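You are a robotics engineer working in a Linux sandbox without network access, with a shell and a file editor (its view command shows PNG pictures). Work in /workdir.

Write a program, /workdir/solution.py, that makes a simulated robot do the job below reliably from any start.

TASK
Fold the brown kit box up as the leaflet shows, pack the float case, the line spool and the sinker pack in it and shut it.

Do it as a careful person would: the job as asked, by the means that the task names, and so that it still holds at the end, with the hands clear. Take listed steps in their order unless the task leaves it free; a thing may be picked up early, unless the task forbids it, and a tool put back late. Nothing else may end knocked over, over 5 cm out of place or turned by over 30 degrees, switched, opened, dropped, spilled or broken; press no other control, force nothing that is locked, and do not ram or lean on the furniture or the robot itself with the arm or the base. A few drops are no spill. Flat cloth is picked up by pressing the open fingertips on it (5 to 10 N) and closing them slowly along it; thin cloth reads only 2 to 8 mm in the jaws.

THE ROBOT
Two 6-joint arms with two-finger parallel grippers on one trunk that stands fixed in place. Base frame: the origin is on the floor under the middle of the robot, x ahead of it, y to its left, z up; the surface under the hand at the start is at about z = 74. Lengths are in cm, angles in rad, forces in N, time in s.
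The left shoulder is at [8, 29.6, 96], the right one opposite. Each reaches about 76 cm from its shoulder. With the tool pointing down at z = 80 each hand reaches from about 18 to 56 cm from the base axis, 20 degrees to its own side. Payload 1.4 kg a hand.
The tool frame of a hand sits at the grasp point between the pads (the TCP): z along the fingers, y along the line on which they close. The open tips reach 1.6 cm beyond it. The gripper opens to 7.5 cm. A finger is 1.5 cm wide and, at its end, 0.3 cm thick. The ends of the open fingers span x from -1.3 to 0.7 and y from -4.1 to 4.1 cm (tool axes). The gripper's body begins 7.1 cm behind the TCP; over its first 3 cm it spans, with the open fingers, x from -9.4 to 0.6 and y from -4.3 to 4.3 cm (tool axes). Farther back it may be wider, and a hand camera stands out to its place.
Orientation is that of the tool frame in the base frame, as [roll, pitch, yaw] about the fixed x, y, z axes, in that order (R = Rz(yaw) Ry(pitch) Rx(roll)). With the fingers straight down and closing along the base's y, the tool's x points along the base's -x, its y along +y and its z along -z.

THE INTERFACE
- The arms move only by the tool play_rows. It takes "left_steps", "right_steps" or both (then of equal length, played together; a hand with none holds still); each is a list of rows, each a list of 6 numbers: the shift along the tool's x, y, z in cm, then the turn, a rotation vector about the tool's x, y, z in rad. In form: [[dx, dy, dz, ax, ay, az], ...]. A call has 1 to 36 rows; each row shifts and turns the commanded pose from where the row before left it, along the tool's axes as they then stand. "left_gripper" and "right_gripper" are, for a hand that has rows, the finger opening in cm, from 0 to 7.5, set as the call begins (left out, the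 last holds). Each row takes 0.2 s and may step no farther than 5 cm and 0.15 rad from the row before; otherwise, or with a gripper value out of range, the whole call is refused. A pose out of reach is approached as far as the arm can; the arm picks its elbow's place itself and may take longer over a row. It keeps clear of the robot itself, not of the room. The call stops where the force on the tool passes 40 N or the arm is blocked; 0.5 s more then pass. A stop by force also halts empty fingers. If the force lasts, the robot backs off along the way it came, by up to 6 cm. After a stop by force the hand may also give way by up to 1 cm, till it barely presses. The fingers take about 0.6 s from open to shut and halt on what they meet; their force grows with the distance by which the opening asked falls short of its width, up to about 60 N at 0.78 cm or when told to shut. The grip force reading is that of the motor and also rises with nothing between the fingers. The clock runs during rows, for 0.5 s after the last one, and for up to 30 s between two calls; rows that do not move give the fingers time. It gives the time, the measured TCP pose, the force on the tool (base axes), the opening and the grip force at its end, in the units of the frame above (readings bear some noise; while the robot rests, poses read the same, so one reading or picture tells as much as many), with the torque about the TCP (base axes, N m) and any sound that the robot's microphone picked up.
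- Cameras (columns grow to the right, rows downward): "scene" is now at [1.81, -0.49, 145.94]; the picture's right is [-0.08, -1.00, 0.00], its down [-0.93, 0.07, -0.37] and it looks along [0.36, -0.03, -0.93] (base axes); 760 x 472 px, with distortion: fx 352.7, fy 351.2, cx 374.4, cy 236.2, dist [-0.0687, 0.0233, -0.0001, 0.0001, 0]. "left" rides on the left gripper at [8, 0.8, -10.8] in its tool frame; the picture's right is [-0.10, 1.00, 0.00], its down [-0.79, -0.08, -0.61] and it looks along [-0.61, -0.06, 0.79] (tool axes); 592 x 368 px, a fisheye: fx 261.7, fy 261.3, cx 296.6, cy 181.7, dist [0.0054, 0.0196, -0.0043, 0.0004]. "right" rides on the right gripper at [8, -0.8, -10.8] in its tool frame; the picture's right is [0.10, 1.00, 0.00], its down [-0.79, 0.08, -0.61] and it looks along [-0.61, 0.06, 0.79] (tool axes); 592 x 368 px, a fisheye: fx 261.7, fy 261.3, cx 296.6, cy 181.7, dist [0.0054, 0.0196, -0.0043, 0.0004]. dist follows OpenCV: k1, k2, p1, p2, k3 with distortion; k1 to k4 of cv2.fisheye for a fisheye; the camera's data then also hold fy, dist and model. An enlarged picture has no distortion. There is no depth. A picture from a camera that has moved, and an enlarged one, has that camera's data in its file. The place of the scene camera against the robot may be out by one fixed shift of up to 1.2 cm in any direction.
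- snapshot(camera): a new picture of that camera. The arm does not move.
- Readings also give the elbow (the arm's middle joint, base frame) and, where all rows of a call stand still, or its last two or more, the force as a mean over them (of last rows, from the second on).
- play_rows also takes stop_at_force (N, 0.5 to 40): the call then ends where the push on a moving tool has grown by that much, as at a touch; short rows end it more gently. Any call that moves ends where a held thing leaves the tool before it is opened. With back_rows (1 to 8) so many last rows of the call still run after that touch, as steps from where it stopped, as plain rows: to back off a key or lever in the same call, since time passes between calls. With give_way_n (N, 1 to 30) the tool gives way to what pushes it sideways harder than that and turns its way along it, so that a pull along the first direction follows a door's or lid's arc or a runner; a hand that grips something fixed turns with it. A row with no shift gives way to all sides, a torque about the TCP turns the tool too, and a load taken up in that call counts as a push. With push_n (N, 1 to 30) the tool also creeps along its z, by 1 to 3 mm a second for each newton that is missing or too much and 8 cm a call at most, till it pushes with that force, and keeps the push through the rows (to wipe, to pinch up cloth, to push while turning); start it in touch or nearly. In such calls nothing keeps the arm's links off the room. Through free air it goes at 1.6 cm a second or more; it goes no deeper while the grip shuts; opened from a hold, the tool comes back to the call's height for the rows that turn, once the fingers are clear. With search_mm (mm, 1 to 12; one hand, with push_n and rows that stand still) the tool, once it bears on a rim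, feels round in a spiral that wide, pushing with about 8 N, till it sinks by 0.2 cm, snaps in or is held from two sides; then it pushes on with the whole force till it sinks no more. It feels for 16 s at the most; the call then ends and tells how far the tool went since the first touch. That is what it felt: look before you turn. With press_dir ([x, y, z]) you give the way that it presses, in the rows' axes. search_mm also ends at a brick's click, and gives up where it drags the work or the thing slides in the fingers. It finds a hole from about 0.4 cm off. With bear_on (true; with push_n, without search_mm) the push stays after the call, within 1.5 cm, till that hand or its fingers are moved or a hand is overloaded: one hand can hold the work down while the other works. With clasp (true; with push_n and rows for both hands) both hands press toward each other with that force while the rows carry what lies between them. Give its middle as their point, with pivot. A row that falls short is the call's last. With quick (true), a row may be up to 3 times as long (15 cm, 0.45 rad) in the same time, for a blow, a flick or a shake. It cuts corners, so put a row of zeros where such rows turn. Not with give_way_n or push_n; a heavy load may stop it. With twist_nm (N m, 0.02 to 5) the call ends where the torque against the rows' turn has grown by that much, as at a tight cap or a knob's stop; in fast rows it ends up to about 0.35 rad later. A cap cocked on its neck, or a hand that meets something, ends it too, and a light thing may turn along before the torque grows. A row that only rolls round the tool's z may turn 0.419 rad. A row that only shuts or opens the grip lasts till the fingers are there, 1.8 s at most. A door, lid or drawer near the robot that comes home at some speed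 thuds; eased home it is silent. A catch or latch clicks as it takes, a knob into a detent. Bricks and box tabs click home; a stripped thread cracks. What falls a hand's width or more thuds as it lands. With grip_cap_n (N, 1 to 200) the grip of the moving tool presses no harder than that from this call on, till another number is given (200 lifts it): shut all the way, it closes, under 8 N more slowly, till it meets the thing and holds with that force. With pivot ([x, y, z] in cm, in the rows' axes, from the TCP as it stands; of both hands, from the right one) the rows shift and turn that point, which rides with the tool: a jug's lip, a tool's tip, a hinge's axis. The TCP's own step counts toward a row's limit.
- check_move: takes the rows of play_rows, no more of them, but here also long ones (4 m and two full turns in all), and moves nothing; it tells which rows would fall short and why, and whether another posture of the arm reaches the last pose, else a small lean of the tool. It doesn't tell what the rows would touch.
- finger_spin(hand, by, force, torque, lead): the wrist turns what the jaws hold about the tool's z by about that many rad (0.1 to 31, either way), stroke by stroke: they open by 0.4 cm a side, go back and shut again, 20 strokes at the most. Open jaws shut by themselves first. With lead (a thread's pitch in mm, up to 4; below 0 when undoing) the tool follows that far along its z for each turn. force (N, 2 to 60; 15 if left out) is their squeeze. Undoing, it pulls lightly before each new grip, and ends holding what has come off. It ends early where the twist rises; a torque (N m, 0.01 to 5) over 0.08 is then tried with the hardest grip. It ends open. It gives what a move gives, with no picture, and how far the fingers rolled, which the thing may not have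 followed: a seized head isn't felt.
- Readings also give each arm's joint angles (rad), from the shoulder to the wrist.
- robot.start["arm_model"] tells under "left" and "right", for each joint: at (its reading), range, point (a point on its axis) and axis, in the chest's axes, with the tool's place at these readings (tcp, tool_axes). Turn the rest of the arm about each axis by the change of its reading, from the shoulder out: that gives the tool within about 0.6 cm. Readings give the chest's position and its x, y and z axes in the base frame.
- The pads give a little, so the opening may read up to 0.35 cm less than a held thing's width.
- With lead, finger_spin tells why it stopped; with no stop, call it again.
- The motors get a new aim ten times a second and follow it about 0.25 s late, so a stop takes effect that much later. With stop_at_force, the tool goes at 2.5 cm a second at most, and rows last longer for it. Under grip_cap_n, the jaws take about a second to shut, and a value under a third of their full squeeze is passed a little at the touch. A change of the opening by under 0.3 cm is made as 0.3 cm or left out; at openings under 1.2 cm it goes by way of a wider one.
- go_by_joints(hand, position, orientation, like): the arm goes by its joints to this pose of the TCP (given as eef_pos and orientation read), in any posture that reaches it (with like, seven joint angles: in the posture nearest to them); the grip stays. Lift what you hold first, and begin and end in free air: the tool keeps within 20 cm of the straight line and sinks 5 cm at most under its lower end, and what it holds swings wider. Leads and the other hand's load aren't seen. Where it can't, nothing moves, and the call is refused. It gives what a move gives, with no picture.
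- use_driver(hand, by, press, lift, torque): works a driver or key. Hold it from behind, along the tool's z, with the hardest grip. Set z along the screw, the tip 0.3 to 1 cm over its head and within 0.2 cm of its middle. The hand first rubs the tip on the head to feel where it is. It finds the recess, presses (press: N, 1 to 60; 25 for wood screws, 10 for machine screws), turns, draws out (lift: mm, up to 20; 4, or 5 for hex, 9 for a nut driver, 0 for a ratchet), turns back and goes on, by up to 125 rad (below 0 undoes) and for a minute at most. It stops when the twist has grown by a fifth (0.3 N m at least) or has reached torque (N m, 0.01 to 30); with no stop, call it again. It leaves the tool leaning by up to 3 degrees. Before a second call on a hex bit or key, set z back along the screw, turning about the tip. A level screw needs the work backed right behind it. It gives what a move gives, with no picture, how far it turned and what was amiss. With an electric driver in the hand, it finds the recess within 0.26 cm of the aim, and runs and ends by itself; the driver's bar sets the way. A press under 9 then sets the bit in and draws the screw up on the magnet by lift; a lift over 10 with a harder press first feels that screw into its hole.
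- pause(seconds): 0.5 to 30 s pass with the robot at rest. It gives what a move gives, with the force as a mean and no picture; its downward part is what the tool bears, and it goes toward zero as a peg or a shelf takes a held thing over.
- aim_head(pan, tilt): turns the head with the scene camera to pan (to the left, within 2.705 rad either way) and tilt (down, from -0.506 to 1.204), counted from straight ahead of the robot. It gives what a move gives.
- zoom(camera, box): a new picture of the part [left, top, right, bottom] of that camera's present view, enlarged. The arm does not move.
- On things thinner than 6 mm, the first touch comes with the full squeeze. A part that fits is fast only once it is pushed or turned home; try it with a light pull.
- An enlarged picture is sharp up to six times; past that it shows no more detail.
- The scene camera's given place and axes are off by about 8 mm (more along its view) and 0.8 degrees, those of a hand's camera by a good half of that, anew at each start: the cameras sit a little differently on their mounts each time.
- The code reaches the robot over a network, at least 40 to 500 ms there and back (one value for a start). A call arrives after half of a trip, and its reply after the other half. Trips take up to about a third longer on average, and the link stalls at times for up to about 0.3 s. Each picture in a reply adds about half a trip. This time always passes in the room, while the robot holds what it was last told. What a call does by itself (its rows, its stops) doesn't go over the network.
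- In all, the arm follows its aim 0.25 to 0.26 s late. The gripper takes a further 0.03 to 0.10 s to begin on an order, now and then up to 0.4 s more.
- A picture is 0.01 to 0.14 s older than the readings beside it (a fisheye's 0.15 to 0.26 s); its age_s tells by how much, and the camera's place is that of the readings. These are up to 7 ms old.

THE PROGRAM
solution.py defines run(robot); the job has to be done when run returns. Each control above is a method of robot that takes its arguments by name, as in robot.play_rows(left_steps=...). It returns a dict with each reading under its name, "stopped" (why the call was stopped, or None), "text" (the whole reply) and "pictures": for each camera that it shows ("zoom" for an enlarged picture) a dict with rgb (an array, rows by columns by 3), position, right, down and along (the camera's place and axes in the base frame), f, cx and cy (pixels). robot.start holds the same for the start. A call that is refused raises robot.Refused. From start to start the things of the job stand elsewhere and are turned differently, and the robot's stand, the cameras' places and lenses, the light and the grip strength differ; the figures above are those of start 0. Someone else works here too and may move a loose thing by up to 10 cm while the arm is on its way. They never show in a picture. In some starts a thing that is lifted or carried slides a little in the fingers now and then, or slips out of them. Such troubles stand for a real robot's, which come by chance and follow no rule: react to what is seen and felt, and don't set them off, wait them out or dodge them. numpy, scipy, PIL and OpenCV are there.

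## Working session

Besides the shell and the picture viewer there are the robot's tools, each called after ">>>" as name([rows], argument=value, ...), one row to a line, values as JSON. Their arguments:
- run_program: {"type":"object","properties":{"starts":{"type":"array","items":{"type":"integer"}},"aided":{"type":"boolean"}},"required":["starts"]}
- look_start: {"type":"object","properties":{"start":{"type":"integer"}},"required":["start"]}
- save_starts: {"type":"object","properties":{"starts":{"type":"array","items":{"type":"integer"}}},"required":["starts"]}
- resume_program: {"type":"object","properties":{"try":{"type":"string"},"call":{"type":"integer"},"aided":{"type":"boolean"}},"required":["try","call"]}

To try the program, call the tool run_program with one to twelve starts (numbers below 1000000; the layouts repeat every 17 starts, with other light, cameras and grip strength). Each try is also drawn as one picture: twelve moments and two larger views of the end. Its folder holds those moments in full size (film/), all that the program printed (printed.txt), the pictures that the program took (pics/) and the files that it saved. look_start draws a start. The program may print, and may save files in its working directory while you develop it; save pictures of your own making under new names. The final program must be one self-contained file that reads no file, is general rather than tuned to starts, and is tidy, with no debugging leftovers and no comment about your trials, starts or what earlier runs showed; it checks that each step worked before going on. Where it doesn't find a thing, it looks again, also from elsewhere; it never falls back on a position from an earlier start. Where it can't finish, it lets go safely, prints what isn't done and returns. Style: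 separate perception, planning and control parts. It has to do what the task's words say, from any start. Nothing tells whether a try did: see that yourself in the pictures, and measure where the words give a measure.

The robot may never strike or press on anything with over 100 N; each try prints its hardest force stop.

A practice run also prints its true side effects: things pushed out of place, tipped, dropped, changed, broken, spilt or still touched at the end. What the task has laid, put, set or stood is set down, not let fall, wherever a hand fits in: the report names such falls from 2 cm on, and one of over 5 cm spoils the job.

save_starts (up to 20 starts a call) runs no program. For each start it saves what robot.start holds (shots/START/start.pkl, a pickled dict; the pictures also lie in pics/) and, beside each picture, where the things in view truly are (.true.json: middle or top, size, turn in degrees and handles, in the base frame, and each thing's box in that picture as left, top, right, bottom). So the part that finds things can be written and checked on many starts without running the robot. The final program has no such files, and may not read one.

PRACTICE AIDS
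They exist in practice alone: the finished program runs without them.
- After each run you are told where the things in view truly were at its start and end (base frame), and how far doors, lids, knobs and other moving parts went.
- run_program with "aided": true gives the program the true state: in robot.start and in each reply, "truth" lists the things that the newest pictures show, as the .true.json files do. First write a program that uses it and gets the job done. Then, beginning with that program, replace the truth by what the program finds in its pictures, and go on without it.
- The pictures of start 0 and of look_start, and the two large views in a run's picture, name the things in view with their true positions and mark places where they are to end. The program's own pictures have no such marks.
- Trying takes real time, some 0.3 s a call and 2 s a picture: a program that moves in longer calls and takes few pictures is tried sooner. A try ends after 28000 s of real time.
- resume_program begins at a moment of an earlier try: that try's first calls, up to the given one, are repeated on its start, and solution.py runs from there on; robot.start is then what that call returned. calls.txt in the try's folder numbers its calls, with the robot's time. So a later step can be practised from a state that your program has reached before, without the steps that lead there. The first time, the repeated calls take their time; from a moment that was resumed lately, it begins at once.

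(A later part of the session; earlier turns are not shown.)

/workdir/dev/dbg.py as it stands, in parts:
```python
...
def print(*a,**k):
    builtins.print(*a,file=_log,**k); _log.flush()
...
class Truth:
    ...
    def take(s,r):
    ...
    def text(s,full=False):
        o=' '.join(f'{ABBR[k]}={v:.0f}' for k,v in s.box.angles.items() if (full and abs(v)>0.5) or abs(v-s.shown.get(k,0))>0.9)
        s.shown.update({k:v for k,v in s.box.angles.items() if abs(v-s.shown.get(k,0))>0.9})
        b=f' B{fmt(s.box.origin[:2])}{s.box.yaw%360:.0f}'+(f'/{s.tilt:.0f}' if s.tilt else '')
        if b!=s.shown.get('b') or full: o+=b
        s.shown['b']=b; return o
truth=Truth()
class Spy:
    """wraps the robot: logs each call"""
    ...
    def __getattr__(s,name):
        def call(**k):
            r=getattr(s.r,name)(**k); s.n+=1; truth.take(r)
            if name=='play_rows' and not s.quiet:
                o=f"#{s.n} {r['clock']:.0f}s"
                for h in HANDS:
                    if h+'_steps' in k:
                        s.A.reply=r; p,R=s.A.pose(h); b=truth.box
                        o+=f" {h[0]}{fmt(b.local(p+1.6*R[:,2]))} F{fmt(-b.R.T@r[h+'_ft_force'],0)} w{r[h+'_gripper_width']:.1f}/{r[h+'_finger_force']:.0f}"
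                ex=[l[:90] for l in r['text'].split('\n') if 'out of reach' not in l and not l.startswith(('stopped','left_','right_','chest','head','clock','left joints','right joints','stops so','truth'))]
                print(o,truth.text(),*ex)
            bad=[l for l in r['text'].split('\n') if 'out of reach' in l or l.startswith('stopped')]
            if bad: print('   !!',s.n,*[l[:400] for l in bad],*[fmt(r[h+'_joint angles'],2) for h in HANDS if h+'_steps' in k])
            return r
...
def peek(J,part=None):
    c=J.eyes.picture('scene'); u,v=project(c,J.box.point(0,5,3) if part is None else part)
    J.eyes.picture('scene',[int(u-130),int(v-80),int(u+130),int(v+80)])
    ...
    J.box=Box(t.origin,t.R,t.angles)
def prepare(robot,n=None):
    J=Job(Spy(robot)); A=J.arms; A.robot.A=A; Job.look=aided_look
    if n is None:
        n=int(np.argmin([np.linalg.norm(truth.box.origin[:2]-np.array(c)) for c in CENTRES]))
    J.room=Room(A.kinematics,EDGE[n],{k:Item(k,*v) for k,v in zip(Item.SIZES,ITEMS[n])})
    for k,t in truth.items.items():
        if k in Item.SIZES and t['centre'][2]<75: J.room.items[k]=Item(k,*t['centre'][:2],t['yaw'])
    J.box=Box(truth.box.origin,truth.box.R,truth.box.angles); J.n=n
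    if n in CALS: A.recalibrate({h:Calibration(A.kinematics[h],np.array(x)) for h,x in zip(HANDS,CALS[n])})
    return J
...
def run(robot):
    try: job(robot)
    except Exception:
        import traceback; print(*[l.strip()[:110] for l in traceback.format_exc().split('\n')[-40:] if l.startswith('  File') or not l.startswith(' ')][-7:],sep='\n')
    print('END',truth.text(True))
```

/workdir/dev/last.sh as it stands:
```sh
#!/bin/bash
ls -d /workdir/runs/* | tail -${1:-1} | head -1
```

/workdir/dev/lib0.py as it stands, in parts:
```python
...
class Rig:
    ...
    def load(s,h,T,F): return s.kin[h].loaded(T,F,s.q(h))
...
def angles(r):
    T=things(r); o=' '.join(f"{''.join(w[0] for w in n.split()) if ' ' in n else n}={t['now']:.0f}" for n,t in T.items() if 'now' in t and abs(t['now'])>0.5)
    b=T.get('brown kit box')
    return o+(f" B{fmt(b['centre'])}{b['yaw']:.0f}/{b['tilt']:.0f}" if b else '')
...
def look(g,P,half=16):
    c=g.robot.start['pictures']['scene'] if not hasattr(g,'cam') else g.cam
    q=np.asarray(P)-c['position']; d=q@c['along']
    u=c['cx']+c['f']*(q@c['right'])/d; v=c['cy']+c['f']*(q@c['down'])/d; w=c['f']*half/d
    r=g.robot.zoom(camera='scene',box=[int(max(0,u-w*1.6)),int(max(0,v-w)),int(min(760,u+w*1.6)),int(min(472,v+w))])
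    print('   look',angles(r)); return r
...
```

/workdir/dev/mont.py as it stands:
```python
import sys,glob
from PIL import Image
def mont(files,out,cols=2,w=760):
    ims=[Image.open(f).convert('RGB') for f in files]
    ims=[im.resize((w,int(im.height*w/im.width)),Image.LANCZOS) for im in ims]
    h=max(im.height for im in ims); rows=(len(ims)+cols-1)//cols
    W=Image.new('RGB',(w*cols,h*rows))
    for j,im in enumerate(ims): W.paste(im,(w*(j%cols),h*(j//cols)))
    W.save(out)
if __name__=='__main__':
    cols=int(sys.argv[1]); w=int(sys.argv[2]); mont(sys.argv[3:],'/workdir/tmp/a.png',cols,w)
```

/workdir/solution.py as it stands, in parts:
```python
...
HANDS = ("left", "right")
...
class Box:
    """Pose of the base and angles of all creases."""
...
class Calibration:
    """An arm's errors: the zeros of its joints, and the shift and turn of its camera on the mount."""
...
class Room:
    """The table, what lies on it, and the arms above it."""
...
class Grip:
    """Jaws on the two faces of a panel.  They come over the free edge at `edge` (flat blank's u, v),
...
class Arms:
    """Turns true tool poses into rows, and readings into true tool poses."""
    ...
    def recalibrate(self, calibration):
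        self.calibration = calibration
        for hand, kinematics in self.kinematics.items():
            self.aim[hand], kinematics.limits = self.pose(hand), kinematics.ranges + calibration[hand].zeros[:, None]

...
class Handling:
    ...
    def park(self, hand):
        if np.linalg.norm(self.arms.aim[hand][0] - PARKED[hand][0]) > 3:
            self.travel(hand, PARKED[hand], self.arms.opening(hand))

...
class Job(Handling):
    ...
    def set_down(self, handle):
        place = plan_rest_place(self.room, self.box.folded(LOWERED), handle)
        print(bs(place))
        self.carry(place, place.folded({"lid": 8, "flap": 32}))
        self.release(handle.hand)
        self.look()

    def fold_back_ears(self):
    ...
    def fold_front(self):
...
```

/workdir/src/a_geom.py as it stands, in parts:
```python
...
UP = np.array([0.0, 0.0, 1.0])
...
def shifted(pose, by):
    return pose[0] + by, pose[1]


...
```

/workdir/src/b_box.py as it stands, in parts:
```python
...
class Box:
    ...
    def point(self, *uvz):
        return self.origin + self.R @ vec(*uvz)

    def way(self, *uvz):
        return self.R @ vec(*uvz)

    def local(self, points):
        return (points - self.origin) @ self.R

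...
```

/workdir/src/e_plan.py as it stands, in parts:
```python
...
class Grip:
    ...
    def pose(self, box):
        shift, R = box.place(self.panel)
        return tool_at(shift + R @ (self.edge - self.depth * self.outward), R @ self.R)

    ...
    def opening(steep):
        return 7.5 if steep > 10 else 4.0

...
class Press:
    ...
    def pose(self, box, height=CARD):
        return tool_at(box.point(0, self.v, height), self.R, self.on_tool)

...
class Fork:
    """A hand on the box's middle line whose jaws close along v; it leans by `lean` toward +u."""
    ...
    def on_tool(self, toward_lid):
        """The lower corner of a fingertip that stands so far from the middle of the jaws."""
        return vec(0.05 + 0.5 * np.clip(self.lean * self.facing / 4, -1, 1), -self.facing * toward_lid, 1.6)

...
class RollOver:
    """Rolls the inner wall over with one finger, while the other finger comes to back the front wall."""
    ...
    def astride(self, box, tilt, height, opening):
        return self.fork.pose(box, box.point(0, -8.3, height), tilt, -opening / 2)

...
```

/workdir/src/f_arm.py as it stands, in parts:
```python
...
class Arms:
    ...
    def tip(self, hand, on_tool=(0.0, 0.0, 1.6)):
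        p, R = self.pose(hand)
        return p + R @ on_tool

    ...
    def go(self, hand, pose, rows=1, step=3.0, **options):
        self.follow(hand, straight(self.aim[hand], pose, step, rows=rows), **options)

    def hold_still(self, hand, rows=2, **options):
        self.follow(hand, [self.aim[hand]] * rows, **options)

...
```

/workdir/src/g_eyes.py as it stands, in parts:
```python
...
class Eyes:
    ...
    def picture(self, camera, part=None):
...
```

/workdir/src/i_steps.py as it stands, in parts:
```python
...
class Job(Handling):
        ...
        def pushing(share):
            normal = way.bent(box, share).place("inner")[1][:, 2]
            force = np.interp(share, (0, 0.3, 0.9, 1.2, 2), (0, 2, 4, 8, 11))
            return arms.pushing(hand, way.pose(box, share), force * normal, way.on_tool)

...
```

```bash
cd /workdir; python3 - <<'E'
p='dev/dbg.py'; s=open(p).read()
s=s.replace('''def prepare(robot,n=None):
    J=Job(Spy(robot)); A=J.arms; A.robot.A=A; Job.look=aided_look
''','''SAVED={}
def plain(o):
    if isinstance(o,Box): return ('Box',o.origin,o.R,dict(o.angles))
    if isinstance(o,(Grip,Item)): return (type(o).__name__,dict(o.__dict__))
    if isinstance(o,dict): return {k:plain(v) for k,v in o.items()}
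    return o
def unplain(o):
    if isinstance(o,dict): return {k:unplain(v) for k,v in o.items()}
    if isinstance(o,tuple) and isinstance(o[0],str):
        if o[0]=='Box': return Box(*o[1:])
        g=object.__new__(globals()[o[0]]); g.__dict__.update(o[1]); return g
    return o
def save_state(J):
    A=J.arms
    SAVED[A.robot.n]=pickle.dumps(plain(dict(aim=A.aim,sent=A.sent,heading=A.heading,box=J.box,grips=J.grips,angles=truth.box.angles,
        cal={h:A.calibration[h].errors for h in HANDS},items=J.room.items if J.room else None,edge=J.room.edge if J.room else None,
        scene=J.eyes.scene_error,extra=getattr(J,'memory',None))))
_play=Arms.play
def play(A,*a,**k):
    save_state(A.robot.J); return _play(A,*a,**k)
Arms.play=play
def prepare(robot,n=None):
    J=Job(Spy(robot)); A=J.arms; A.robot.A=A; A.robot.J=J; Job.look=aided_look
    if STATE:
        S=unplain(pickle.loads(STATE[1])); A.robot.n=STATE[0]
        A.recalibrate({h:Calibration(A.kinematics[h],S['cal'][h]) for h in HANDS})
        A.aim,A.sent,A.heading,J.box,J.grips=S['aim'],S['sent'],S['heading'],S['box'],S['grips']
        J.room=Room(A.kinematics,S['edge'],S['items']); J.eyes.scene_error=S['scene']
        if S['extra'] is not None: J.memory=S['extra']
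        truth.box.angles.update(S['angles']); truth.take(robot.start)
        return J
''')
s=s.replace('''        def call(**k):
''','''        def call(**k):
            if name!='play_rows': save_state(s.J)
''')
s=s.replace('''    print('END',truth.text(True))''','''    print('END',truth.text(True)); pickle.dump(SAVED,open('states.pkl','wb'))''')
s=s.replace("    J=Job(Spy(robot)); A=J.arms; A.robot.A=A; A.robot.J=J","    global JOB\n    J=JOB=Job(Spy(robot)); A=J.arms; A.robot.A=A; A.robot.J=J")
s=s.replace("    print('END',truth","    save_state(JOB); print('END',JOB.arms.robot.n,truth")
open(p,'w').write(s)
E
cat > dev/b.sh <<'E'
#!/bin/bash
# b.sh experiment [run call]
cd /workdir
python3 - "$2" "$3" > tmp/state.py <<'P'
import sys,pickle,glob
if sys.argv[1]:
    d=glob.glob('runs/'+sys.argv[1]+'*')[0]; n=int(sys.argv[2])
    print('STATE =',repr((n,pickle.load(open(d+'/states.pkl','rb'))[n])))
else: print('STATE = None')
P
cat src/[a-z]_*.py dev/start0.py dev/data.py tmp/state.py dev/dbg.py "$1" > solution.py; python3 -c "import ast;ast.parse(open('solution.py').read())"
E
cat > dev/x7.py <<'E'
def job(robot):
    J=prepare(robot,3); A=J.arms; A.robot.n=100
    g=J.grips['right']=Grip('right','flap',0,0,1)
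    A.robot.quiet=True
    J.set_down(g); J.fold_back_ears(); print(A.robot.n,truth.text(True))
    A.robot.quiet=False
    J.fold_front()
    for h in HANDS: J.park(h)
    J.look(); peek(J)
E
dev/b.sh dev/x7.py
```

```text
(no output)
```

>>> resume_program(try="032_start3", call=100, aided=true)

```text
start 3: the program ran to its end; ended at 367 s after 74 calls; force stops 0; side effects: none; picture: runs/040_start3/film.png
truly, at the start (base frame, cm): brown kit box middle [42.4, -0.3, 74.1], turned 169.0 degrees; float case middle [44.1, 27.2, 74.9], turned 6.0 degrees; brown kit box inside top [42.4, -0.4, 74.3], turned 169.0 degrees; line spool middle [57.7, 24.4, 74.8], turned -103.0 degrees; sinker pack middle [47.7, -41.4, 74.9], turned -96.0 degrees; brown kit box right back ear middle [29.3, -8.5, 74.1], turned to 0.0 degrees (shut 90.0, open 0.0); brown kit box back wall middle [40.3, -10.8, 74.1], turned to -0.0 degrees (shut 90.0, open 0.0); brown kit box right lid wing middle [28.2, -19.1, 74.1], turned to 0.0 degrees (shut 90.0, open 0.0); brown kit box right side middle [31.4, 2.0, 74.1], turned to 0.0 degrees (shut 90.0, open 0.0); brown kit box lid middle [38.2, -20.8, 74.1], turned to 0.0 degrees (shut 90.0, open 0.0); brown kit box left back ear middle [51.3, -13.0, 74.1], turned to 0.0 degrees (shut 90.0, open 0.0); brown kit box left lid wing middle [48.1, -23.1, 74.1], turned to 0.0 degrees (shut 90.0, open 0.0); brown kit box lid flap middle [36.3, -30.3, 74.1], turned to 0.0 degrees (shut 90.0, open 0.0); brown kit box left side middle [53.4, -2.5, 74.1], turned to 0.0 degrees (shut 90.0, open 0.0); brown kit box right front ear middle [33.6, 12.5, 74.1], turned to -0.0 degrees (shut 90.0, open 0.0); brown kit box front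 wall middle [44.5, 10.2, 74.1], turned to -0.0 degrees (shut 90.0, open 0.0)
truly, at the end (base frame, cm): brown kit box middle [40.0, 0.9, 74.2], turned 180.0 degrees; float case middle [44.1, 27.2, 74.9], turned 6.0 degrees; brown kit box inside top [40.0, 0.8, 74.3], turned 180.0 degrees; line spool middle [57.7, 24.4, 74.8], turned -103.0 degrees; sinker pack middle [47.7, -41.4, 74.9], turned -96.0 degrees; brown kit box lid flap middle [39.8, -29.0, 79.0], turned to 14.9 degrees (shut 90.0, open 0.0); brown kit box right lid wing middle [29.7, -20.0, 76.2], turned to 1.4 degrees (shut 90.0, open 0.0); brown kit box lid middle [39.8, -19.8, 76.0], turned to 14.3 degrees (shut 90.0, open 0.0); brown kit box wall top middle [40.0, 12.1, 78.6], turned to 53.4 degrees (shut 90.0, open 0.0); brown kit box inner wall middle [40.0, 9.9, 80.2], turned to 41.3 degrees (shut 90.0, open 0.0); brown kit box left lid wing middle [50.0, -20.1, 76.1], turned to -0.0 degrees (shut 90.0, open 0.0); brown kit box right front ear middle [33.9, 9.1, 77.1], turned to 83.9 degrees (shut 90.0, open 0.0); brown kit box right back ear middle [33.7, -7.1, 77.1], turned to 83.8 degrees (shut 90.0, open 0.0); brown kit box front wall middle [40.0, 10.7, 76.2], turned to 52.8 degrees (shut 90.0, open 0.0); brown kit box back wall middle [39.9, -9.8, 74.1], turned to -0.0 degrees (shut 90.0, open 0.0)
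truly, parts that move: brown kit box right back ear turns from 90 (shut) to 0 (open) degrees: 0 at the start, -1.2 to 142.5 on the way, 83.8 at the end; brown kit box back wall turns from 90 (shut) to 0 (open) degrees: -0 at the start, -1.5 to 1.3 on the way, -0 at the end; brown kit box right lid wing turns from 90 (shut) to 0 (open) degrees: 0 at the start, 0 to 1.4 on the way, 1.4 at the end; brown kit box right side turns from 90 (shut) to 0 (open) degrees: 0 at the start, 0 to 90.3 on the way, 82.2 at the end; brown kit box lid turns from 90 (shut) to 0 (open) degrees: 0 at the start, 0 to 28.3 on the way, 14.3 at the end; brown kit box left back ear turns from 90 (shut) to 0 (open) degrees: 0 at the start, -1 to 145.1 on the way, 85.6 at the end; brown kit box left lid wing turns from 90 (shut) to 0 (open) degrees: 0 at the start, 0 to 0 on the way, -0 at the end; brown kit box lid flap turns from 90 (shut) to 0 (open) degrees: 0 at the start, 0 to 28.4 on the way, 14.9 at the end
```

```bash
cd /workdir; D=$(dev/last.sh); echo $D; grep -v ^CAL $D/log.txt | cut -c1-170
```

```text
/workdir/runs/040_start3
(39,0,180)
left press [-0.   -0.64 -0.77] at -11.5 [(right back ear+ along -0.2 lean -0.0 facing 1.0, 25), (right back ear- along 0.5 lean 30.0 facing 1.0, 0)]
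127 L=14 fl=15 s+=82 w+=1 fe+=84 be+=84 s-=87 fe-=84 be-=86 B[39.9 1.0]179
right press [ 0.32  0.32 -0.89] at 3 left inner along 0 lean 0 facing -1 left fork lean 20 facing 1
#128 303s l[0.3 -21.2 8.4] F[-1 0 0] w7.5/0 
#129 304s r[-4.9 8.1 3.9] F[1 0 0] w0.2/56 B=1 B[40.1 0.7]179/9
#130 305s l[0.7 -20.3 2.1] F[-0 0 1] w7.5/0 
#132 307s l[0.4 -16.5 0.1] F[1 -0 1] w7.5/0  B[40.1 0.8]179/9
#133 308s l[0.2 -16.3 1.3] F[2 1 2] w0.2/56 F=7 T=7 I=6
#134 309s l[0.2 -16.3 1.3] F[1 1 1] w0.2/56 
#135 310s l[0.2 -16.0 2.7] F[2 2 1] w0.2/56 r[-4.7 8.0 3.8] F[-2 -1 -0] w0.2/56 F=14 T=10 I=10 B[40.1 1.1]180/1
#136 311s r[-4.9 7.9 3.7] F[-1 -0 -1] w4.0/0 F=11 I=12 s-=84 B[40.1 1.0]179/2
#137 312s r[-2.9 8.1 7.6] F[1 0 -0] w4.0/0 
#138 314s r[-0.5 2.6 6.0] F[1 -0 -0] w0.0/43  B[40.1 0.9]179/2
#140 316s r[-0.9 2.6 0.9] F[-1 0 -1] w0.0/43 
#141 318s r[-0.1 3.4 -0.0] F[0 1 -19] w0.0/43 F=19 T=9 I=8 B=0 B[40.0 0.9]179
#142 321s l[0.1 -7.3 8.1] F[-6 5 5] w0.2/56 F=91 T=10 I=9 s+=81 fe+=91 s-=83 fe-=91 B[40.0 0.9]180
#144 331s l[-0.1 -11.8 7.4] F[2 -2 3] w0.2/56 F=64 T=3 I=3 fe+=84 fe-=85 B[40.0 1.0]180
#145 332s l[-0.2 -12.0 7.9] F[0 -1 1] w4.0/0 F=56 T=2 I=2
#146 333s l[0.1 -13.7 12.4] F[0 -0 1] w4.0/0 F=51
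#148 336s l[-0.1 -18.2 3.9] F[-1 0 -0] w4.8/0 
#150 337s l[-0.3 -16.6 5.2] F[-1 0 0] w4.8/0 
#151 339s l[-0.2 -13.8 7.0] F[1 1 1] w4.8/0 F=69 fe+=85
#152 340s l[-0.1 -11.0 7.7] F[0 2 0] w4.8/0 F=85 T=3 fe+=89 fe-=89
#153 342s l[0.1 -8.5 7.3] F[0 3 -1] w4.8/0 F=92 T=13 I=11 fe+=100 s-=82 fe-=103 B[39.9 1.0]180
#154 343s l[0.1 -7.1 6.4] F[1 2 -3] w4.8/1 T=33 I=13 s+=80 fe+=105 fe-=108
#155 344s l[0.2 -6.8 5.3] F[1 1 -5] w4.8/2 T=52 fe+=102 fe-=103 B[40.0 1.0]180
#156 346s l[0.2 -7.3 3.8] F[1 -1 -6] w4.8/2 F=87 T=73 I=24 s+=86 fe+=98 s-=86 fe-=97
#158 347s l[0.3 -6.8 4.0] F[-1 1 -2] w4.3/3 F=86 T=76 I=22 fe+=97 fe-=95
#159 348s l[0.3 -6.6 3.8] F[-2 4 -9] w3.8/1 F=91 T=78 I=26 s+=89 fe+=100 s-=88 fe-=98 B[39.9 0.9]180
#160 349s l[0.3 -6.7 3.0] F[-3 2 -7] w3.2/2 T=97 I=28 s+=90 fe+=92 s-=90 fe-=92 B[40.0 0.9]180
#161 350s l[0.3 -6.8 2.5] F[-1 3 -7] w2.9/2 I=43
#163 352s l[0.0 -7.5 2.6] F[-1 -0 0] w2.0/6 I=60 fe+=91 fe-=91
#164 353s l[0.1 -7.5 2.7] F[-0 2 -0] w1.7/36 T=88 I=74 s+=89 fe+=90 s-=89 fe-=90
#165 354s l[0.1 -7.6 2.7] F[-0 0 0] w1.6/36 T=87 I=75
#166 356s l[0.1 -7.7 2.7] F[-2 2 -2] w1.5/56 T=83 I=80
#167 357s l[0.0 -7.6 2.7] F[-0 -2 -2] w3.5/1 F=88 T=82 I=65
#168 358s l[-0.3 -7.8 9.4] F[1 -1 0] w3.5/0 F=53 T=53 I=41 s+=82 fe+=84 s-=84 fe-=84
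#169 359s r[-1.0 2.5 5.6] F[-0 -0 1] w0.0/43 
#170 363s l[16.6 -40.8 24.7] F[1 0 -0] w3.5/0 
#171 366s r[15.8 42.8 24.7] F[1 -1 -0] w0.0/43 
END 174 F=53 T=53 I=41 L=14 fl=15 s+=82 w+=1 fe+=84 be+=84 s-=84 fe-=84 be-=86 B[40.0 0.9]180
```

```bash
cd /workdir; cat > dev/x8.py <<'E'
def job(robot):
    J=prepare(robot,3); A=J.arms; hand='left'; way=RollOver(Fork('left',20,1)); box=J.box
    for h,o in ((1.8,2.6),(1.4,2.4),(1.0,2.2)):
        A.go(hand,A.pushing(hand,way.astride(box,0,h,o),box.way(0,0,-4)),rows=3,grip=o)
    J.eyes.picture('right'); J.eyes.picture('left')
    A.go(hand,way.astride(box,0,1.0,1.0),rows=3,grip=0)
    A.hold_still(hand,3); print(A.reply['text'][-300:])
    J.eyes.picture('right'); J.eyes.picture('left')
    A.hold_still(hand,2,grip=3.5)
    A.go(hand,way.astride(box,0,9,1))
E
dev/b.sh dev/x8.py 040 161
```

```text
(no output)
```

>>> resume_program(try="040_start3", call=161, aided=true)

```text
start 3: the program ran to its end; ended at 360 s after 11 calls; force stops 0; side effects: kit box is still touched; picture: runs/041_start3/film.png
truly, at the start (base frame, cm): brown kit box middle [42.4, -0.3, 74.1], turned 169.0 degrees; float case middle [44.1, 27.2, 74.9], turned 6.0 degrees; brown kit box inside top [42.4, -0.4, 74.3], turned 169.0 degrees; line spool middle [57.7, 24.4, 74.8], turned -103.0 degrees; sinker pack middle [47.7, -41.4, 74.9], turned -96.0 degrees; brown kit box right back ear middle [29.3, -8.5, 74.1], turned to 0.0 degrees (shut 90.0, open 0.0); brown kit box back wall middle [40.3, -10.8, 74.1], turned to -0.0 degrees (shut 90.0, open 0.0); brown kit box right lid wing middle [28.2, -19.1, 74.1], turned to 0.0 degrees (shut 90.0, open 0.0); brown kit box right side middle [31.4, 2.0, 74.1], turned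 to 0.0 degrees (shut 90.0, open 0.0); brown kit box lid middle [38.2, -20.8, 74.1], turned to 0.0 degrees (shut 90.0, open 0.0); brown kit box left back ear middle [51.3, -13.0, 74.1], turned to 0.0 degrees (shut 90.0, open 0.0); brown kit box left lid wing middle [48.1, -23.1, 74.1], turned to 0.0 degrees (shut 90.0, open 0.0); brown kit box lid flap middle [36.3, -30.3, 74.1], turned to 0.0 degrees (shut 90.0, open 0.0); brown kit box left side middle [53.4, -2.5, 74.1], turned to 0.0 degrees (shut 90.0, open 0.0); brown kit box right front ear middle [33.6, 12.5, 74.1], turned to -0.0 degrees (shut 90.0, open 0.0); brown kit box front wall middle [44.5, 10.2, 74.1], turned to -0.0 degrees (shut 90.0, open 0.0)
truly, at the end (base frame, cm): brown kit box middle [40.0, 0.9, 74.1], turned 180.0 degrees; float case middle [44.1, 27.2, 74.9], turned 6.0 degrees; brown kit box inside top [40.0, 0.8, 74.3], turned 180.0 degrees; line spool middle [57.7, 24.4, 74.8], turned -103.0 degrees; brown kit box inner wall middle [40.0, 9.6, 79.8], turned to 50.2 degrees (shut 90.0, open 0.0); brown kit box back wall middle [39.9, -9.8, 74.1], turned to 0.0 degrees (shut 90.0, open 0.0); brown kit box left back ear middle [46.0, -7.2, 77.0], turned to 85.6 degrees (shut 90.0, open 0.0); brown kit box wall top middle [40.0, 12.1, 78.6], turned to 55.8 degrees (shut 90.0, open 0.0); brown kit box right back ear middle [33.7, -7.2, 77.1], turned to 83.8 degrees (shut 90.0, open 0.0); brown kit box front wall middle [40.0, 10.6, 76.2], turned to 52.8 degrees (shut 90.0, open 0.0); brown kit box left side middle [48.9, 0.9, 76.7], turned to 84.2 degrees (shut 90.0, open 0.0); brown kit box right side middle [31.0, 1.0, 76.7], turned to 82.3 degrees (shut 90.0, open 0.0); brown kit box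 right front ear middle [33.9, 9.1, 77.1], turned to 83.9 degrees (shut 90.0, open 0.0); brown kit box left front ear middle [46.0, 9.0, 77.0], turned to 84.1 degrees (shut 90.0, open 0.0); brown kit box lid middle [39.8, -19.8, 76.0], turned to 14.3 degrees (shut 90.0, open 0.0); brown kit box left lid wing middle [50.0, -20.1, 76.1], turned to -0.0 degrees (shut 90.0, open 0.0)
truly, parts that move: brown kit box right back ear turns from 90 (shut) to 0 (open) degrees: 0 at the start, -1.2 to 142.5 on the way, 83.8 at the end; brown kit box back wall turns from 90 (shut) to 0 (open) degrees: -0 at the start, -1.5 to 1.3 on the way, 0 at the end; brown kit box right lid wing turns from 90 (shut) to 0 (open) degrees: 0 at the start, 0 to 1.4 on the way, 1.4 at the end; brown kit box right side turns from 90 (shut) to 0 (open) degrees: 0 at the start, 0 to 90.3 on the way, 82.3 at the end; brown kit box lid turns from 90 (shut) to 0 (open) degrees: 0 at the start, 0 to 28.3 on the way, 14.3 at the end; brown kit box left back ear turns from 90 (shut) to 0 (open) degrees: 0 at the start, -1 to 145.1 on the way, 85.6 at the end; brown kit box left lid wing turns from 90 (shut) to 0 (open) degrees: 0 at the start, 0 to 0 on the way, -0 at the end; brown kit box lid flap turns from 90 (shut) to 0 (open) degrees: 0 at the start, 0 to 28.4 on the way, 15 at the end
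```

```bash
cd /workdir; D=$(dev/last.sh); echo $D; grep -v ^CAL $D/log.txt | cut -c1-170; ls $D/pics | tail -8; python3 dev/mont.py 2 592 $(ls $D/pics/*.png | tail -4)
```

```text
/workdir/runs/041_start3
#162 352s l[0.2 -7.1 2.5] F[1 -1 -4] w2.5/2 F=90 T=98 I=50 L=14 fl=15 s+=90 w+=1 fe+=91 be+=84 s-=90 fe-=91 be-=86 B[40.0 0.9]180
#163 353s l[0.1 -7.3 2.0] F[-2 1 -6] w2.4/3 I=56
#164 354s l[0.1 -7.4 2.0] F[-2 0 -10] w2.2/6 I=60
#167 356s l[0.0 -7.7 2.1] F[-4 4 -7] w1.6/48 T=78 I=89 s+=89 s-=89
#168 357s l[0.1 -7.6 2.1] F[-2 4 -6] w1.5/46 T=76 I=91
 angles: [0.593, 0.675, 0.0, 1.93, 0.099, 1.504, 0.742]
right_elbow: [21.39, -19.69, 116.62]
left joints allow a turn about the tool's z of: [2.793, -1.396]
chest position: [-0.05, 0.02, 96.0]
chest axes: [[1.0, 0.0, 0.0004], [0.0, 1.0, -0.0001], [-0.0004, 0.0001, 1.0]]
head pan, tilt: [0.098, 0.96]
#171 359s l[0.1 -7.5 2.2] F[-1 -1 -2] w3.5/1 F=88 T=73 I=78 fe+=89 fe-=89
#172 360s l[-0.2 -7.6 9.4] F[0 1 -0] w3.5/0 F=53 T=56 I=50 s+=82 fe+=84 s-=84 fe-=84
END 172 F=53 T=56 I=50 L=14 fl=15 s+=82 w+=1 fe+=84 be+=84 s-=84 fe-=84 be-=86 B[40.0 0.9]180
202_right.json
202_right.png
203_left.json
203_left.png
207_right.json
207_right.png
208_left.json
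208_left.png
```

View /workdir/tmp/a.png

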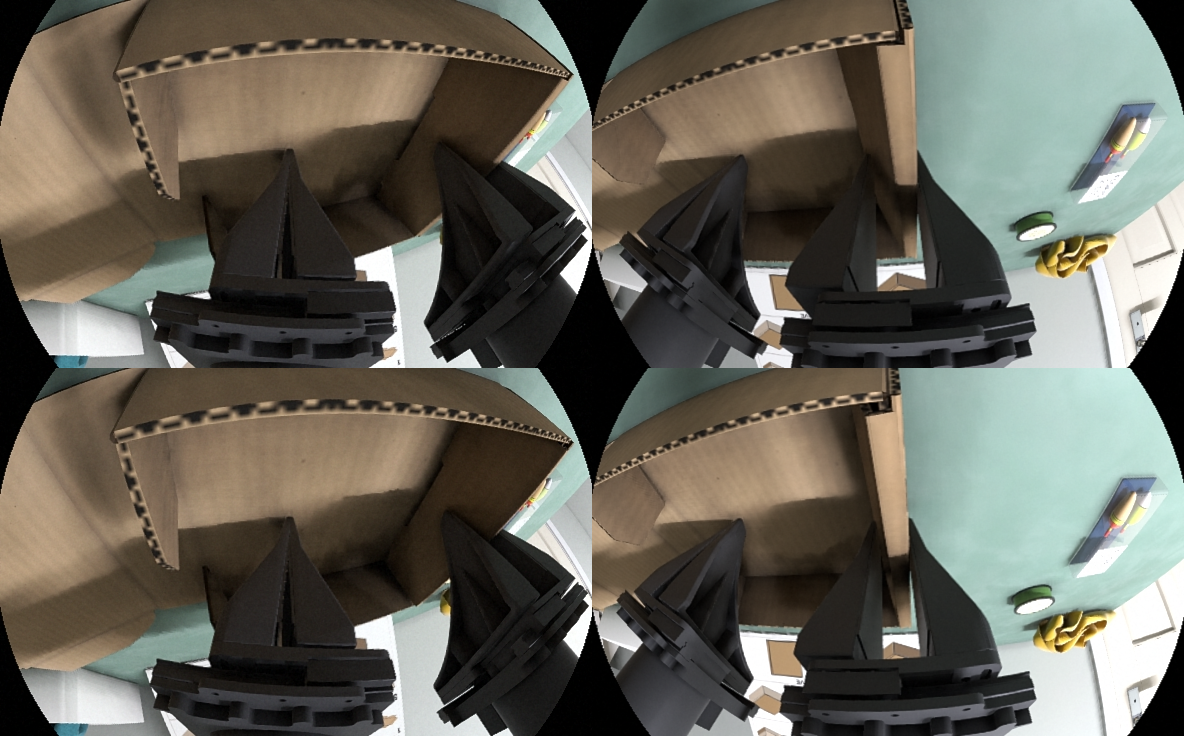

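```bash
cd /workdir; cat > dev/x8.py <<'E'
def job(robot):
    J=prepare(robot,3); A=J.arms; hand='left'; way=RollOver(Fork('left',20,1)); box=J.box
    for i in range(4):
        A.go(hand,way.astride(box,0,1.8,1.4),rows=2,grip=2.4)
        A.go(hand,way.astride(box,0,1.8,1.0),rows=3,grip=0)
        A.hold_still(hand,2)
        if A.opening(hand)<1.1: break
    J.eyes.picture('right'); J.eyes.picture('left')
    A.hold_still(hand,2,grip=3.5)
    A.go(hand,way.astride(box,0,9,1))
E
dev/b.sh dev/x8.py 041 168
```

```text
(no output)
```

>>> resume_program(try="041_start3", call=168, aided=true)

```text
start 3: the program ran to its end; ended at 363 s after 7 calls; force stops 0; side effects: kit box is still touched; picture: runs/042_start3/film.png
truly, at the start (base frame, cm): brown kit box middle [42.4, -0.3, 74.1], turned 169.0 degrees; float case middle [44.1, 27.2, 74.9], turned 6.0 degrees; brown kit box inside top [42.4, -0.4, 74.3], turned 169.0 degrees; line spool middle [57.7, 24.4, 74.8], turned -103.0 degrees; sinker pack middle [47.7, -41.4, 74.9], turned -96.0 degrees; brown kit box right back ear middle [29.3, -8.5, 74.1], turned to 0.0 degrees (shut 90.0, open 0.0); brown kit box back wall middle [40.3, -10.8, 74.1], turned to -0.0 degrees (shut 90.0, open 0.0); brown kit box right lid wing middle [28.2, -19.1, 74.1], turned to 0.0 degrees (shut 90.0, open 0.0); brown kit box right side middle [31.4, 2.0, 74.1], turned to 0.0 degrees (shut 90.0, open 0.0); brown kit box lid middle [38.2, -20.8, 74.1], turned to 0.0 degrees (shut 90.0, open 0.0); brown kit box left back ear middle [51.3, -13.0, 74.1], turned to 0.0 degrees (shut 90.0, open 0.0); brown kit box left lid wing middle [48.1, -23.1, 74.1], turned to 0.0 degrees (shut 90.0, open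 0.0); brown kit box lid flap middle [36.3, -30.3, 74.1], turned to 0.0 degrees (shut 90.0, open 0.0); brown kit box left side middle [53.4, -2.5, 74.1], turned to 0.0 degrees (shut 90.0, open 0.0); brown kit box right front ear middle [33.6, 12.5, 74.1], turned to -0.0 degrees (shut 90.0, open 0.0); brown kit box front wall middle [44.5, 10.2, 74.1], turned to -0.0 degrees (shut 90.0, open 0.0)
truly, at the end (base frame, cm): brown kit box middle [40.0, 0.9, 74.1], turned 180.0 degrees; float case middle [44.1, 27.2, 74.9], turned 6.0 degrees; brown kit box inside top [40.0, 0.8, 74.3], turned 180.0 degrees; line spool middle [57.7, 24.4, 74.8], turned -103.0 degrees; brown kit box inner wall middle [40.0, 9.5, 79.5], turned to 58.6 degrees (shut 90.0, open 0.0); brown kit box wall top middle [40.1, 12.0, 78.6], turned to 54.3 degrees (shut 90.0, open 0.0); brown kit box back wall middle [39.9, -9.8, 74.1], turned to 0.0 degrees (shut 90.0, open 0.0); brown kit box left back ear middle [46.0, -7.2, 76.9], turned to 85.6 degrees (shut 90.0, open 0.0); brown kit box right back ear middle [33.9, -7.2, 76.9], turned to 83.8 degrees (shut 90.0, open 0.0); brown kit box front wall middle [40.0, 10.6, 76.2], turned to 53.2 degrees (shut 90.0, open 0.0); brown kit box left side middle [48.9, 0.9, 76.7], turned to 84.9 degrees (shut 90.0, open 0.0); brown kit box right side middle [31.1, 1.0, 76.7], turned to 84.9 degrees (shut 90.0, open 0.0); brown kit box right front ear middle [34.1, 9.1, 77.0], turned to 83.9 degrees (shut 90.0, open 0.0); brown kit box left front ear middle [46.0, 9.0, 77.0], turned to 84.0 degrees (shut 90.0, open 0.0); brown kit box lid middle [39.8, -19.8, 76.0], turned to 14.3 degrees (shut 90.0, open 0.0); brown kit box left lid wing middle [50.0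, -20.2, 76.1], turned to -0.0 degrees (shut 90.0, open 0.0)
truly, parts that move: brown kit box right back ear turns from 90 (shut) to 0 (open) degrees: 0 at the start, 0 to 83.8 on the way, 83.8 at the end; brown kit box back wall turns from 90 (shut) to 0 (open) degrees: -0 at the start, -0 to -0 on the way, 0 at the end; brown kit box right lid wing turns from 90 (shut) to 0 (open) degrees: 0 at the start, 0 to 1.4 on the way, 1.4 at the end; brown kit box right side turns from 90 (shut) to 0 (open) degrees: 0 at the start, 0 to 90.3 on the way, 84.9 at the end; brown kit box lid turns from 90 (shut) to 0 (open) degrees: 0 at the start, 0 to 14.3 on the way, 14.3 at the end; brown kit box left back ear turns from 90 (shut) to 0 (open) degrees: 0 at the start, 0 to 85.6 on the way, 85.6 at the end; brown kit box left lid wing turns from 90 (shut) to 0 (open) degrees: 0 at the start, 0 to 0 on the way, -0 at the end; brown kit box lid flap turns from 90 (shut) to 0 (open) degrees: 0 at the start, 0 to 0 on the way, 0 at the end
```

```bash
cd /workdir; D=$(dev/last.sh); echo $D; grep -v ^CAL $D/log.txt | cut -c1-170
```

```text
/workdir/runs/042_start3
#169 358s l[-0.0 -7.4 2.2] F[-1 0 2] w2.2/2 F=88 T=80 I=79 L=14 fl=15 s+=88 w+=1 fe+=90 be+=84 s-=88 fe-=90 be-=86 B[40.0 0.9]180
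#170 360s l[-0.0 -7.9 2.3] F[1 -1 0] w0.8/56 F=90 T=69 I=111
#171 361s l[-0.0 -7.9 2.3] F[1 -1 1] w0.8/56 
#174 362s l[-0.1 -7.9 2.3] F[-0 -1 -2] w3.5/0 F=88 I=85
#175 363s l[-0.2 -7.8 9.4] F[0 0 0] w3.5/0 F=53 T=54 I=59 s+=85 fe+=84 s-=85
END 175 F=53 T=54 I=59 L=14 fl=15 s+=85 w+=1 fe+=84 be+=84 s-=85 fe-=90 be-=86 B[40.0 0.9]180
```

```bash
cd /workdir; cat > dev/x8.py <<'E'
def job(robot):
    J=prepare(robot,3); A=J.arms; hand='left'; way=RollOver(Fork('left',20,1)); box=J.box
    J.eyes.picture('right',[330,80,560,260])
    A.hold_still(hand,3,grip=0,grip_cap_n=14)
    for h in (1.2,0.6,0.0,-0.5):
        A.go(hand,way.astride(box,0,h,1.0),rows=2)
    J.eyes.picture('right',[330,80,560,260]); J.eyes.picture('left')
    A.go(hand,way.astride(box,0,1.0,1.0),rows=2)
    A.hold_still(hand,2,grip=3.5)
    A.go(hand,way.astride(box,0,9,1))
E
dev/b.sh dev/x8.py 042 171
```

```text
(no output)
```

>>> resume_program(try="042_start3", call=171, aided=true)

```text
start 3: the program ran to its end; ended at 370 s after 11 calls; force stops 0; side effects: kit box is still touched; picture: runs/043_start3/film.png
truly, at the start (base frame, cm): brown kit box middle [42.4, -0.3, 74.1], turned 169.0 degrees; float case middle [44.1, 27.2, 74.9], turned 6.0 degrees; brown kit box inside top [42.4, -0.4, 74.3], turned 169.0 degrees; line spool middle [57.7, 24.4, 74.8], turned -103.0 degrees; sinker pack middle [47.7, -41.4, 74.9], turned -96.0 degrees; brown kit box right back ear middle [29.3, -8.5, 74.1], turned to 0.0 degrees (shut 90.0, open 0.0); brown kit box back wall middle [40.3, -10.8, 74.1], turned to -0.0 degrees (shut 90.0, open 0.0); brown kit box right lid wing middle [28.2, -19.1, 74.1], turned to 0.0 degrees (shut 90.0, open 0.0); brown kit box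 right side middle [31.4, 2.0, 74.1], turned to 0.0 degrees (shut 90.0, open 0.0); brown kit box lid middle [38.2, -20.8, 74.1], turned to 0.0 degrees (shut 90.0, open 0.0); brown kit box left back ear middle [51.3, -13.0, 74.1], turned to 0.0 degrees (shut 90.0, open 0.0); brown kit box left lid wing middle [48.1, -23.1, 74.1], turned to 0.0 degrees (shut 90.0, open 0.0); brown kit box lid flap middle [36.3, -30.3, 74.1], turned to 0.0 degrees (shut 90.0, open 0.0); brown kit box left side middle [53.4, -2.5, 74.1], turned to 0.0 degrees (shut 90.0, open 0.0); brown kit box right front ear middle [33.6, 12.5, 74.1], turned to -0.0 degrees (shut 90.0, open 0.0); brown kit box front wall middle [44.5, 10.2, 74.1], turned to -0.0 degrees (shut 90.0, open 0.0)
truly, at the end (base frame, cm): brown kit box middle [40.0, 0.9, 74.1], turned 180.0 degrees; float case middle [44.1, 27.2, 74.9], turned 6.0 degrees; brown kit box inside top [40.0, 0.7, 74.3], turned 180.0 degrees; line spool middle [57.7, 24.4, 74.8], turned -103.0 degrees; brown kit box wall top middle [40.0, 8.8, 79.4], turned to 69.6 degrees (shut 90.0, open 0.0); brown kit box left back ear middle [45.8, -7.2, 76.8], turned to 85.6 degrees (shut 90.0, open 0.0); brown kit box back wall middle [39.9, -9.8, 74.1], turned to 0.0 degrees (shut 90.0, open 0.0); brown kit box right back ear middle [34.0, -7.2, 76.8], turned to 83.8 degrees (shut 90.0, open 0.0); brown kit box inner wall middle [40.0, 8.4, 77.0], turned to 108.7 degrees (shut 90.0, open 0.0); brown kit box front wall middle [40.0, 9.1, 76.7], turned to 89.8 degrees (shut 90.0, open 0.0); brown kit box left side middle [48.7, 0.9, 76.7], turned to 88.5 degrees (shut 90.0, open 0.0); brown kit box right side middle [31.3, 1.0, 76.7], turned to 88.3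 degrees (shut 90.0, open 0.0); brown kit box right front ear middle [34.2, 8.8, 76.8], turned to 89.6 degrees (shut 90.0, open 0.0); brown kit box lid middle [39.8, -19.8, 76.0], turned to 14.3 degrees (shut 90.0, open 0.0); brown kit box left lid wing middle [50.0, -20.2, 76.1], turned to -0.0 degrees (shut 90.0, open 0.0); brown kit box right lid wing middle [29.7, -20.0, 76.2], turned to 1.4 degrees (shut 90.0, open 0.0)
truly, parts that move: brown kit box right back ear turns from 90 (shut) to 0 (open) degrees: 0 at the start, 0 to 83.8 on the way, 83.8 at the end; brown kit box back wall turns from 90 (shut) to 0 (open) degrees: -0 at the start, -0 to -0 on the way, 0 at the end; brown kit box right lid wing turns from 90 (shut) to 0 (open) degrees: 0 at the start, 0 to 1.4 on the way, 1.4 at the end; brown kit box right side turns from 90 (shut) to 0 (open) degrees: 0 at the start, 0 to 88.7 on the way, 88.3 at the end; brown kit box lid turns from 90 (shut) to 0 (open) degrees: 0 at the start, 0 to 14.3 on the way, 14.3 at the end; brown kit box left back ear turns from 90 (shut) to 0 (open) degrees: 0 at the start, 0 to 85.6 on the way, 85.6 at the end; brown kit box left lid wing turns from 90 (shut) to 0 (open) degrees: 0 at the start, 0 to 0 on the way, -0 at the end; brown kit box lid flap turns from 90 (shut) to 0 (open) degrees: 0 at the start, 0 to 0 on the way, 0 at the end
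```

```bash
cd /workdir; D=$(dev/last.sh); echo $D; grep -v ^CAL $D/log.txt | cut -c1-170
```

```text
/workdir/runs/043_start3
#173 362s l[-0.0 -7.9 2.2] F[1 -0 0] w0.9/18 F=90 T=69 I=111 L=14 fl=15 s+=88 w+=1 fe+=90 be+=84 s-=89 fe-=90 be-=86 B[40.0 0.9]180
#174 363s l[-0.0 -7.9 2.2] F[-3 2 -6] w0.9/18 
#175 364s l[-0.0 -7.9 2.1] F[-4 3 -9] w0.9/18 
#176 365s l[-0.1 -8.0 2.1] F[-4 2 -12] w0.9/17 
#177 366s l[-0.0 -8.0 2.0] F[-4 1 -14] w0.9/18 T=71 I=109
#180 367s l[-0.0 -7.9 2.2] F[-1 1 -4] w0.9/18 
#181 369s l[-0.1 -8.0 2.2] F[-0 1 0] w3.5/0 T=70
#182 370s l[-0.3 -8.1 9.4] F[-1 1 1] w3.5/0 
END 182 F=90 T=70 I=109 L=14 fl=15 s+=88 w+=1 fe+=90 be+=84 s-=88 fe-=90 be-=86 B[40.0 0.9]180
```

```bash
cd /workdir; grep -il "click\|sound" runs/04[0-3]*/printed.txt runs/04[0-3]*/log.txt; cat > dev/x8.py <<'E'
def job(robot):
    J=prepare(robot,3); A=J.arms; hand='left'; way=RollOver(Fork('left',20,1)); box=J.box
    A.hold_still(hand,1,grip=0,grip_cap_n=10)
    here=A.pose(hand)
    for f in (10,20,27,32):
        A.go(hand,A.pushing(hand,shifted(here,-f/50*UP),-f*UP),rows=2)
    here=A.pose(hand)
    A.go(hand,here,rows=3)
    A.hold_still(hand,1,grip=2.4)
    A.hold_still(hand,1,grip=0,grip_cap_n=6)
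    A.hold_still(hand,1,grip=2.4,grip_cap_n=200)
    v=box.local(A.tip(hand))[1]; print('v',v)
    top=lambda h: way.fork.pose(box,box.point(0,v+0.3,h),0,0)
    A.go(hand,shifted(here,5.5*UP))
    A.go(hand,top(6.5),rows=3,grip=0)
    A.go(hand,top(5.4),rows=3)
    for f in (10,20,28):
        A.go(hand,A.pushing(hand,top(5.4),-f*UP,way.fork.on_tool(0)),rows=3)
    print([k for k in A.reply if 'left' not in k and 'right' not in k])
    A.go(hand,top(5.4),rows=3)
    A.go(hand,top(9),rows=3)
    J.eyes.picture('right',[330,80,560,260])
E
dev/b.sh dev/x8.py 042 171
```

```text
(no output)
```

>>> resume_program(try="042_start3", call=171, aided=true)

```text
start 3: the program ran to its end; ended at 381 s after 18 calls; force stops 0; side effects: kit box is still touched; picture: runs/044_start3/film.png
truly, at the start (base frame, cm): brown kit box middle [42.4, -0.3, 74.1], turned 169.0 degrees; float case middle [44.1, 27.2, 74.9], turned 6.0 degrees; brown kit box inside top [42.4, -0.4, 74.3], turned 169.0 degrees; line spool middle [57.7, 24.4, 74.8], turned -103.0 degrees; sinker pack middle [47.7, -41.4, 74.9], turned -96.0 degrees; brown kit box right back ear middle [29.3, -8.5, 74.1], turned to 0.0 degrees (shut 90.0, open 0.0); brown kit box back wall middle [40.3, -10.8, 74.1], turned to -0.0 degrees (shut 90.0, open 0.0); brown kit box right lid wing middle [28.2, -19.1, 74.1], turned to 0.0 degrees (shut 90.0, open 0.0); brown kit box right side middle [31.4, 2.0, 74.1], turned to 0.0 degrees (shut 90.0, open 0.0); brown kit box lid middle [38.2, -20.8, 74.1], turned to 0.0 degrees (shut 90.0, open 0.0); brown kit box left back ear middle [51.3, -13.0, 74.1], turned to 0.0 degrees (shut 90.0, open 0.0); brown kit box left lid wing middle [48.1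, -23.1, 74.1], turned to 0.0 degrees (shut 90.0, open 0.0); brown kit box lid flap middle [36.3, -30.3, 74.1], turned to 0.0 degrees (shut 90.0, open 0.0); brown kit box left side middle [53.4, -2.5, 74.1], turned to 0.0 degrees (shut 90.0, open 0.0); brown kit box right front ear middle [33.6, 12.5, 74.1], turned to -0.0 degrees (shut 90.0, open 0.0); brown kit box front wall middle [44.5, 10.2, 74.1], turned to -0.0 degrees (shut 90.0, open 0.0)
truly, at the end (base frame, cm): brown kit box middle [40.0, 0.9, 74.1], turned 180.0 degrees; float case middle [44.1, 27.2, 74.9], turned 6.0 degrees; brown kit box inside top [40.0, 0.8, 74.3], turned 180.0 degrees; line spool middle [57.7, 24.4, 74.8], turned -103.0 degrees; brown kit box wall top middle [40.0, 8.8, 79.3], turned to 82.1 degrees (shut 90.0, open 0.0); brown kit box left back ear middle [45.8, -7.2, 76.8], turned to 85.6 degrees (shut 90.0, open 0.0); brown kit box back wall middle [39.9, -9.8, 74.1], turned to 0.0 degrees (shut 90.0, open 0.0); brown kit box right back ear middle [34.1, -7.2, 76.8], turned to 83.8 degrees (shut 90.0, open 0.0); brown kit box inner wall middle [40.0, 8.4, 76.8], turned to 97.1 degrees (shut 90.0, open 0.0); brown kit box front wall middle [40.0, 9.1, 76.7], turned to 89.5 degrees (shut 90.0, open 0.0); brown kit box left side middle [48.7, 0.9, 76.7], turned to 88.8 degrees (shut 90.0, open 0.0); brown kit box right side middle [31.3, 1.0, 76.7], turned to 88.8 degrees (shut 90.0, open 0.0); brown kit box right front ear middle [34.3, 8.8, 76.8], turned to 89.6 degrees (shut 90.0, open 0.0); brown kit box lid middle [39.8, -19.8, 76.0], turned to 14.3 degrees (shut 90.0, open 0.0); brown kit box left lid wing middle [50.0, -20.2, 76.1], turned to -0.0 degrees (shut 90.0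, open 0.0); brown kit box right lid wing middle [29.7, -20.0, 76.2], turned to 1.4 degrees (shut 90.0, open 0.0)
truly, parts that move: brown kit box right back ear turns from 90 (shut) to 0 (open) degrees: 0 at the start, 0 to 83.8 on the way, 83.8 at the end; brown kit box back wall turns from 90 (shut) to 0 (open) degrees: -0 at the start, -0 to -0 on the way, 0 at the end; brown kit box right lid wing turns from 90 (shut) to 0 (open) degrees: 0 at the start, 0 to 1.4 on the way, 1.4 at the end; brown kit box right side turns from 90 (shut) to 0 (open) degrees: 0 at the start, 0 to 88.8 on the way, 88.8 at the end; brown kit box lid turns from 90 (shut) to 0 (open) degrees: 0 at the start, 0 to 14.3 on the way, 14.3 at the end; brown kit box left back ear turns from 90 (shut) to 0 (open) degrees: 0 at the start, 0 to 85.6 on the way, 85.6 at the end; brown kit box left lid wing turns from 90 (shut) to 0 (open) degrees: 0 at the start, 0 to 0 on the way, -0 at the end; brown kit box lid flap turns from 90 (shut) to 0 (open) degrees: 0 at the start, 0 to 0 on the way, 0 at the end
```

```bash
cd /workdir; D=$(dev/last.sh); echo $D; grep -v ^CAL $D/log.txt | cut -c1-170
```

```text
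/workdir/runs/044_start3
#172 362s l[-0.0 -7.9 2.2] F[1 -1 0] w0.9/14 F=90 T=69 I=111 L=14 fl=15 s+=88 w+=1 fe+=90 be+=84 s-=89 fe-=90 be-=86 B[40.0 0.9]180
#173 363s l[0.1 -7.9 2.1] F[2 0 -9] w0.9/12 T=72 I=108
#174 365s l[0.3 -8.1 1.5] F[2 -1 -15] w1.0/12 T=81 I=100 heard: click, click
#175 366s l[1.2 -8.2 -0.3] F[4 -1 -16] w0.9/9 T=82 I=99
#176 367s l[1.3 -8.3 -0.3] F[4 -0 -22] w0.9/9 
#177 368s l[0.6 -7.9 0.2] F[3 -0 2] w0.9/9 
#178 369s l[1.0 -8.1 0.2] F[0 -1 0] w2.4/0 
#179 371s l[1.1 -7.9 0.2] F[2 1 1] w0.9/47 
#180 372s l[1.2 -8.2 0.2] F[-0 0 -2] w2.4/0 
v -8.221603724630905
#181 373s l[1.5 -8.5 5.4] F[-1 0 1] w2.4/0 
#182 374s l[-0.2 -8.0 6.8] F[-1 0 0] w0.0/43 
#183 375s l[-0.3 -8.0 5.7] F[0 -0 0] w0.0/43 
#184 376s l[0.2 -8.2 5.2] F[1 -1 -8] w0.0/44 
#185 378s l[0.3 -8.2 5.0] F[1 -1 -18] w0.0/43 
#186 379s l[0.7 -8.3 4.8] F[0 -1 -24] w0.0/43 I=97
['stopped', 'text', 'clock', 'chest position', 'chest axes', 'head pan, tilt', 'truth', 'pictures']
#187 380s l[-0.0 -8.0 5.5] F[-1 1 1] w0.0/43 
#188 381s l[-0.3 -8.0 9.3] F[-0 0 1] w0.0/43 
END 189 F=90 T=82 I=97 L=14 fl=15 s+=89 w+=1 fe+=90 be+=84 s-=89 fe-=90 be-=86 B[40.0 0.9]180
```

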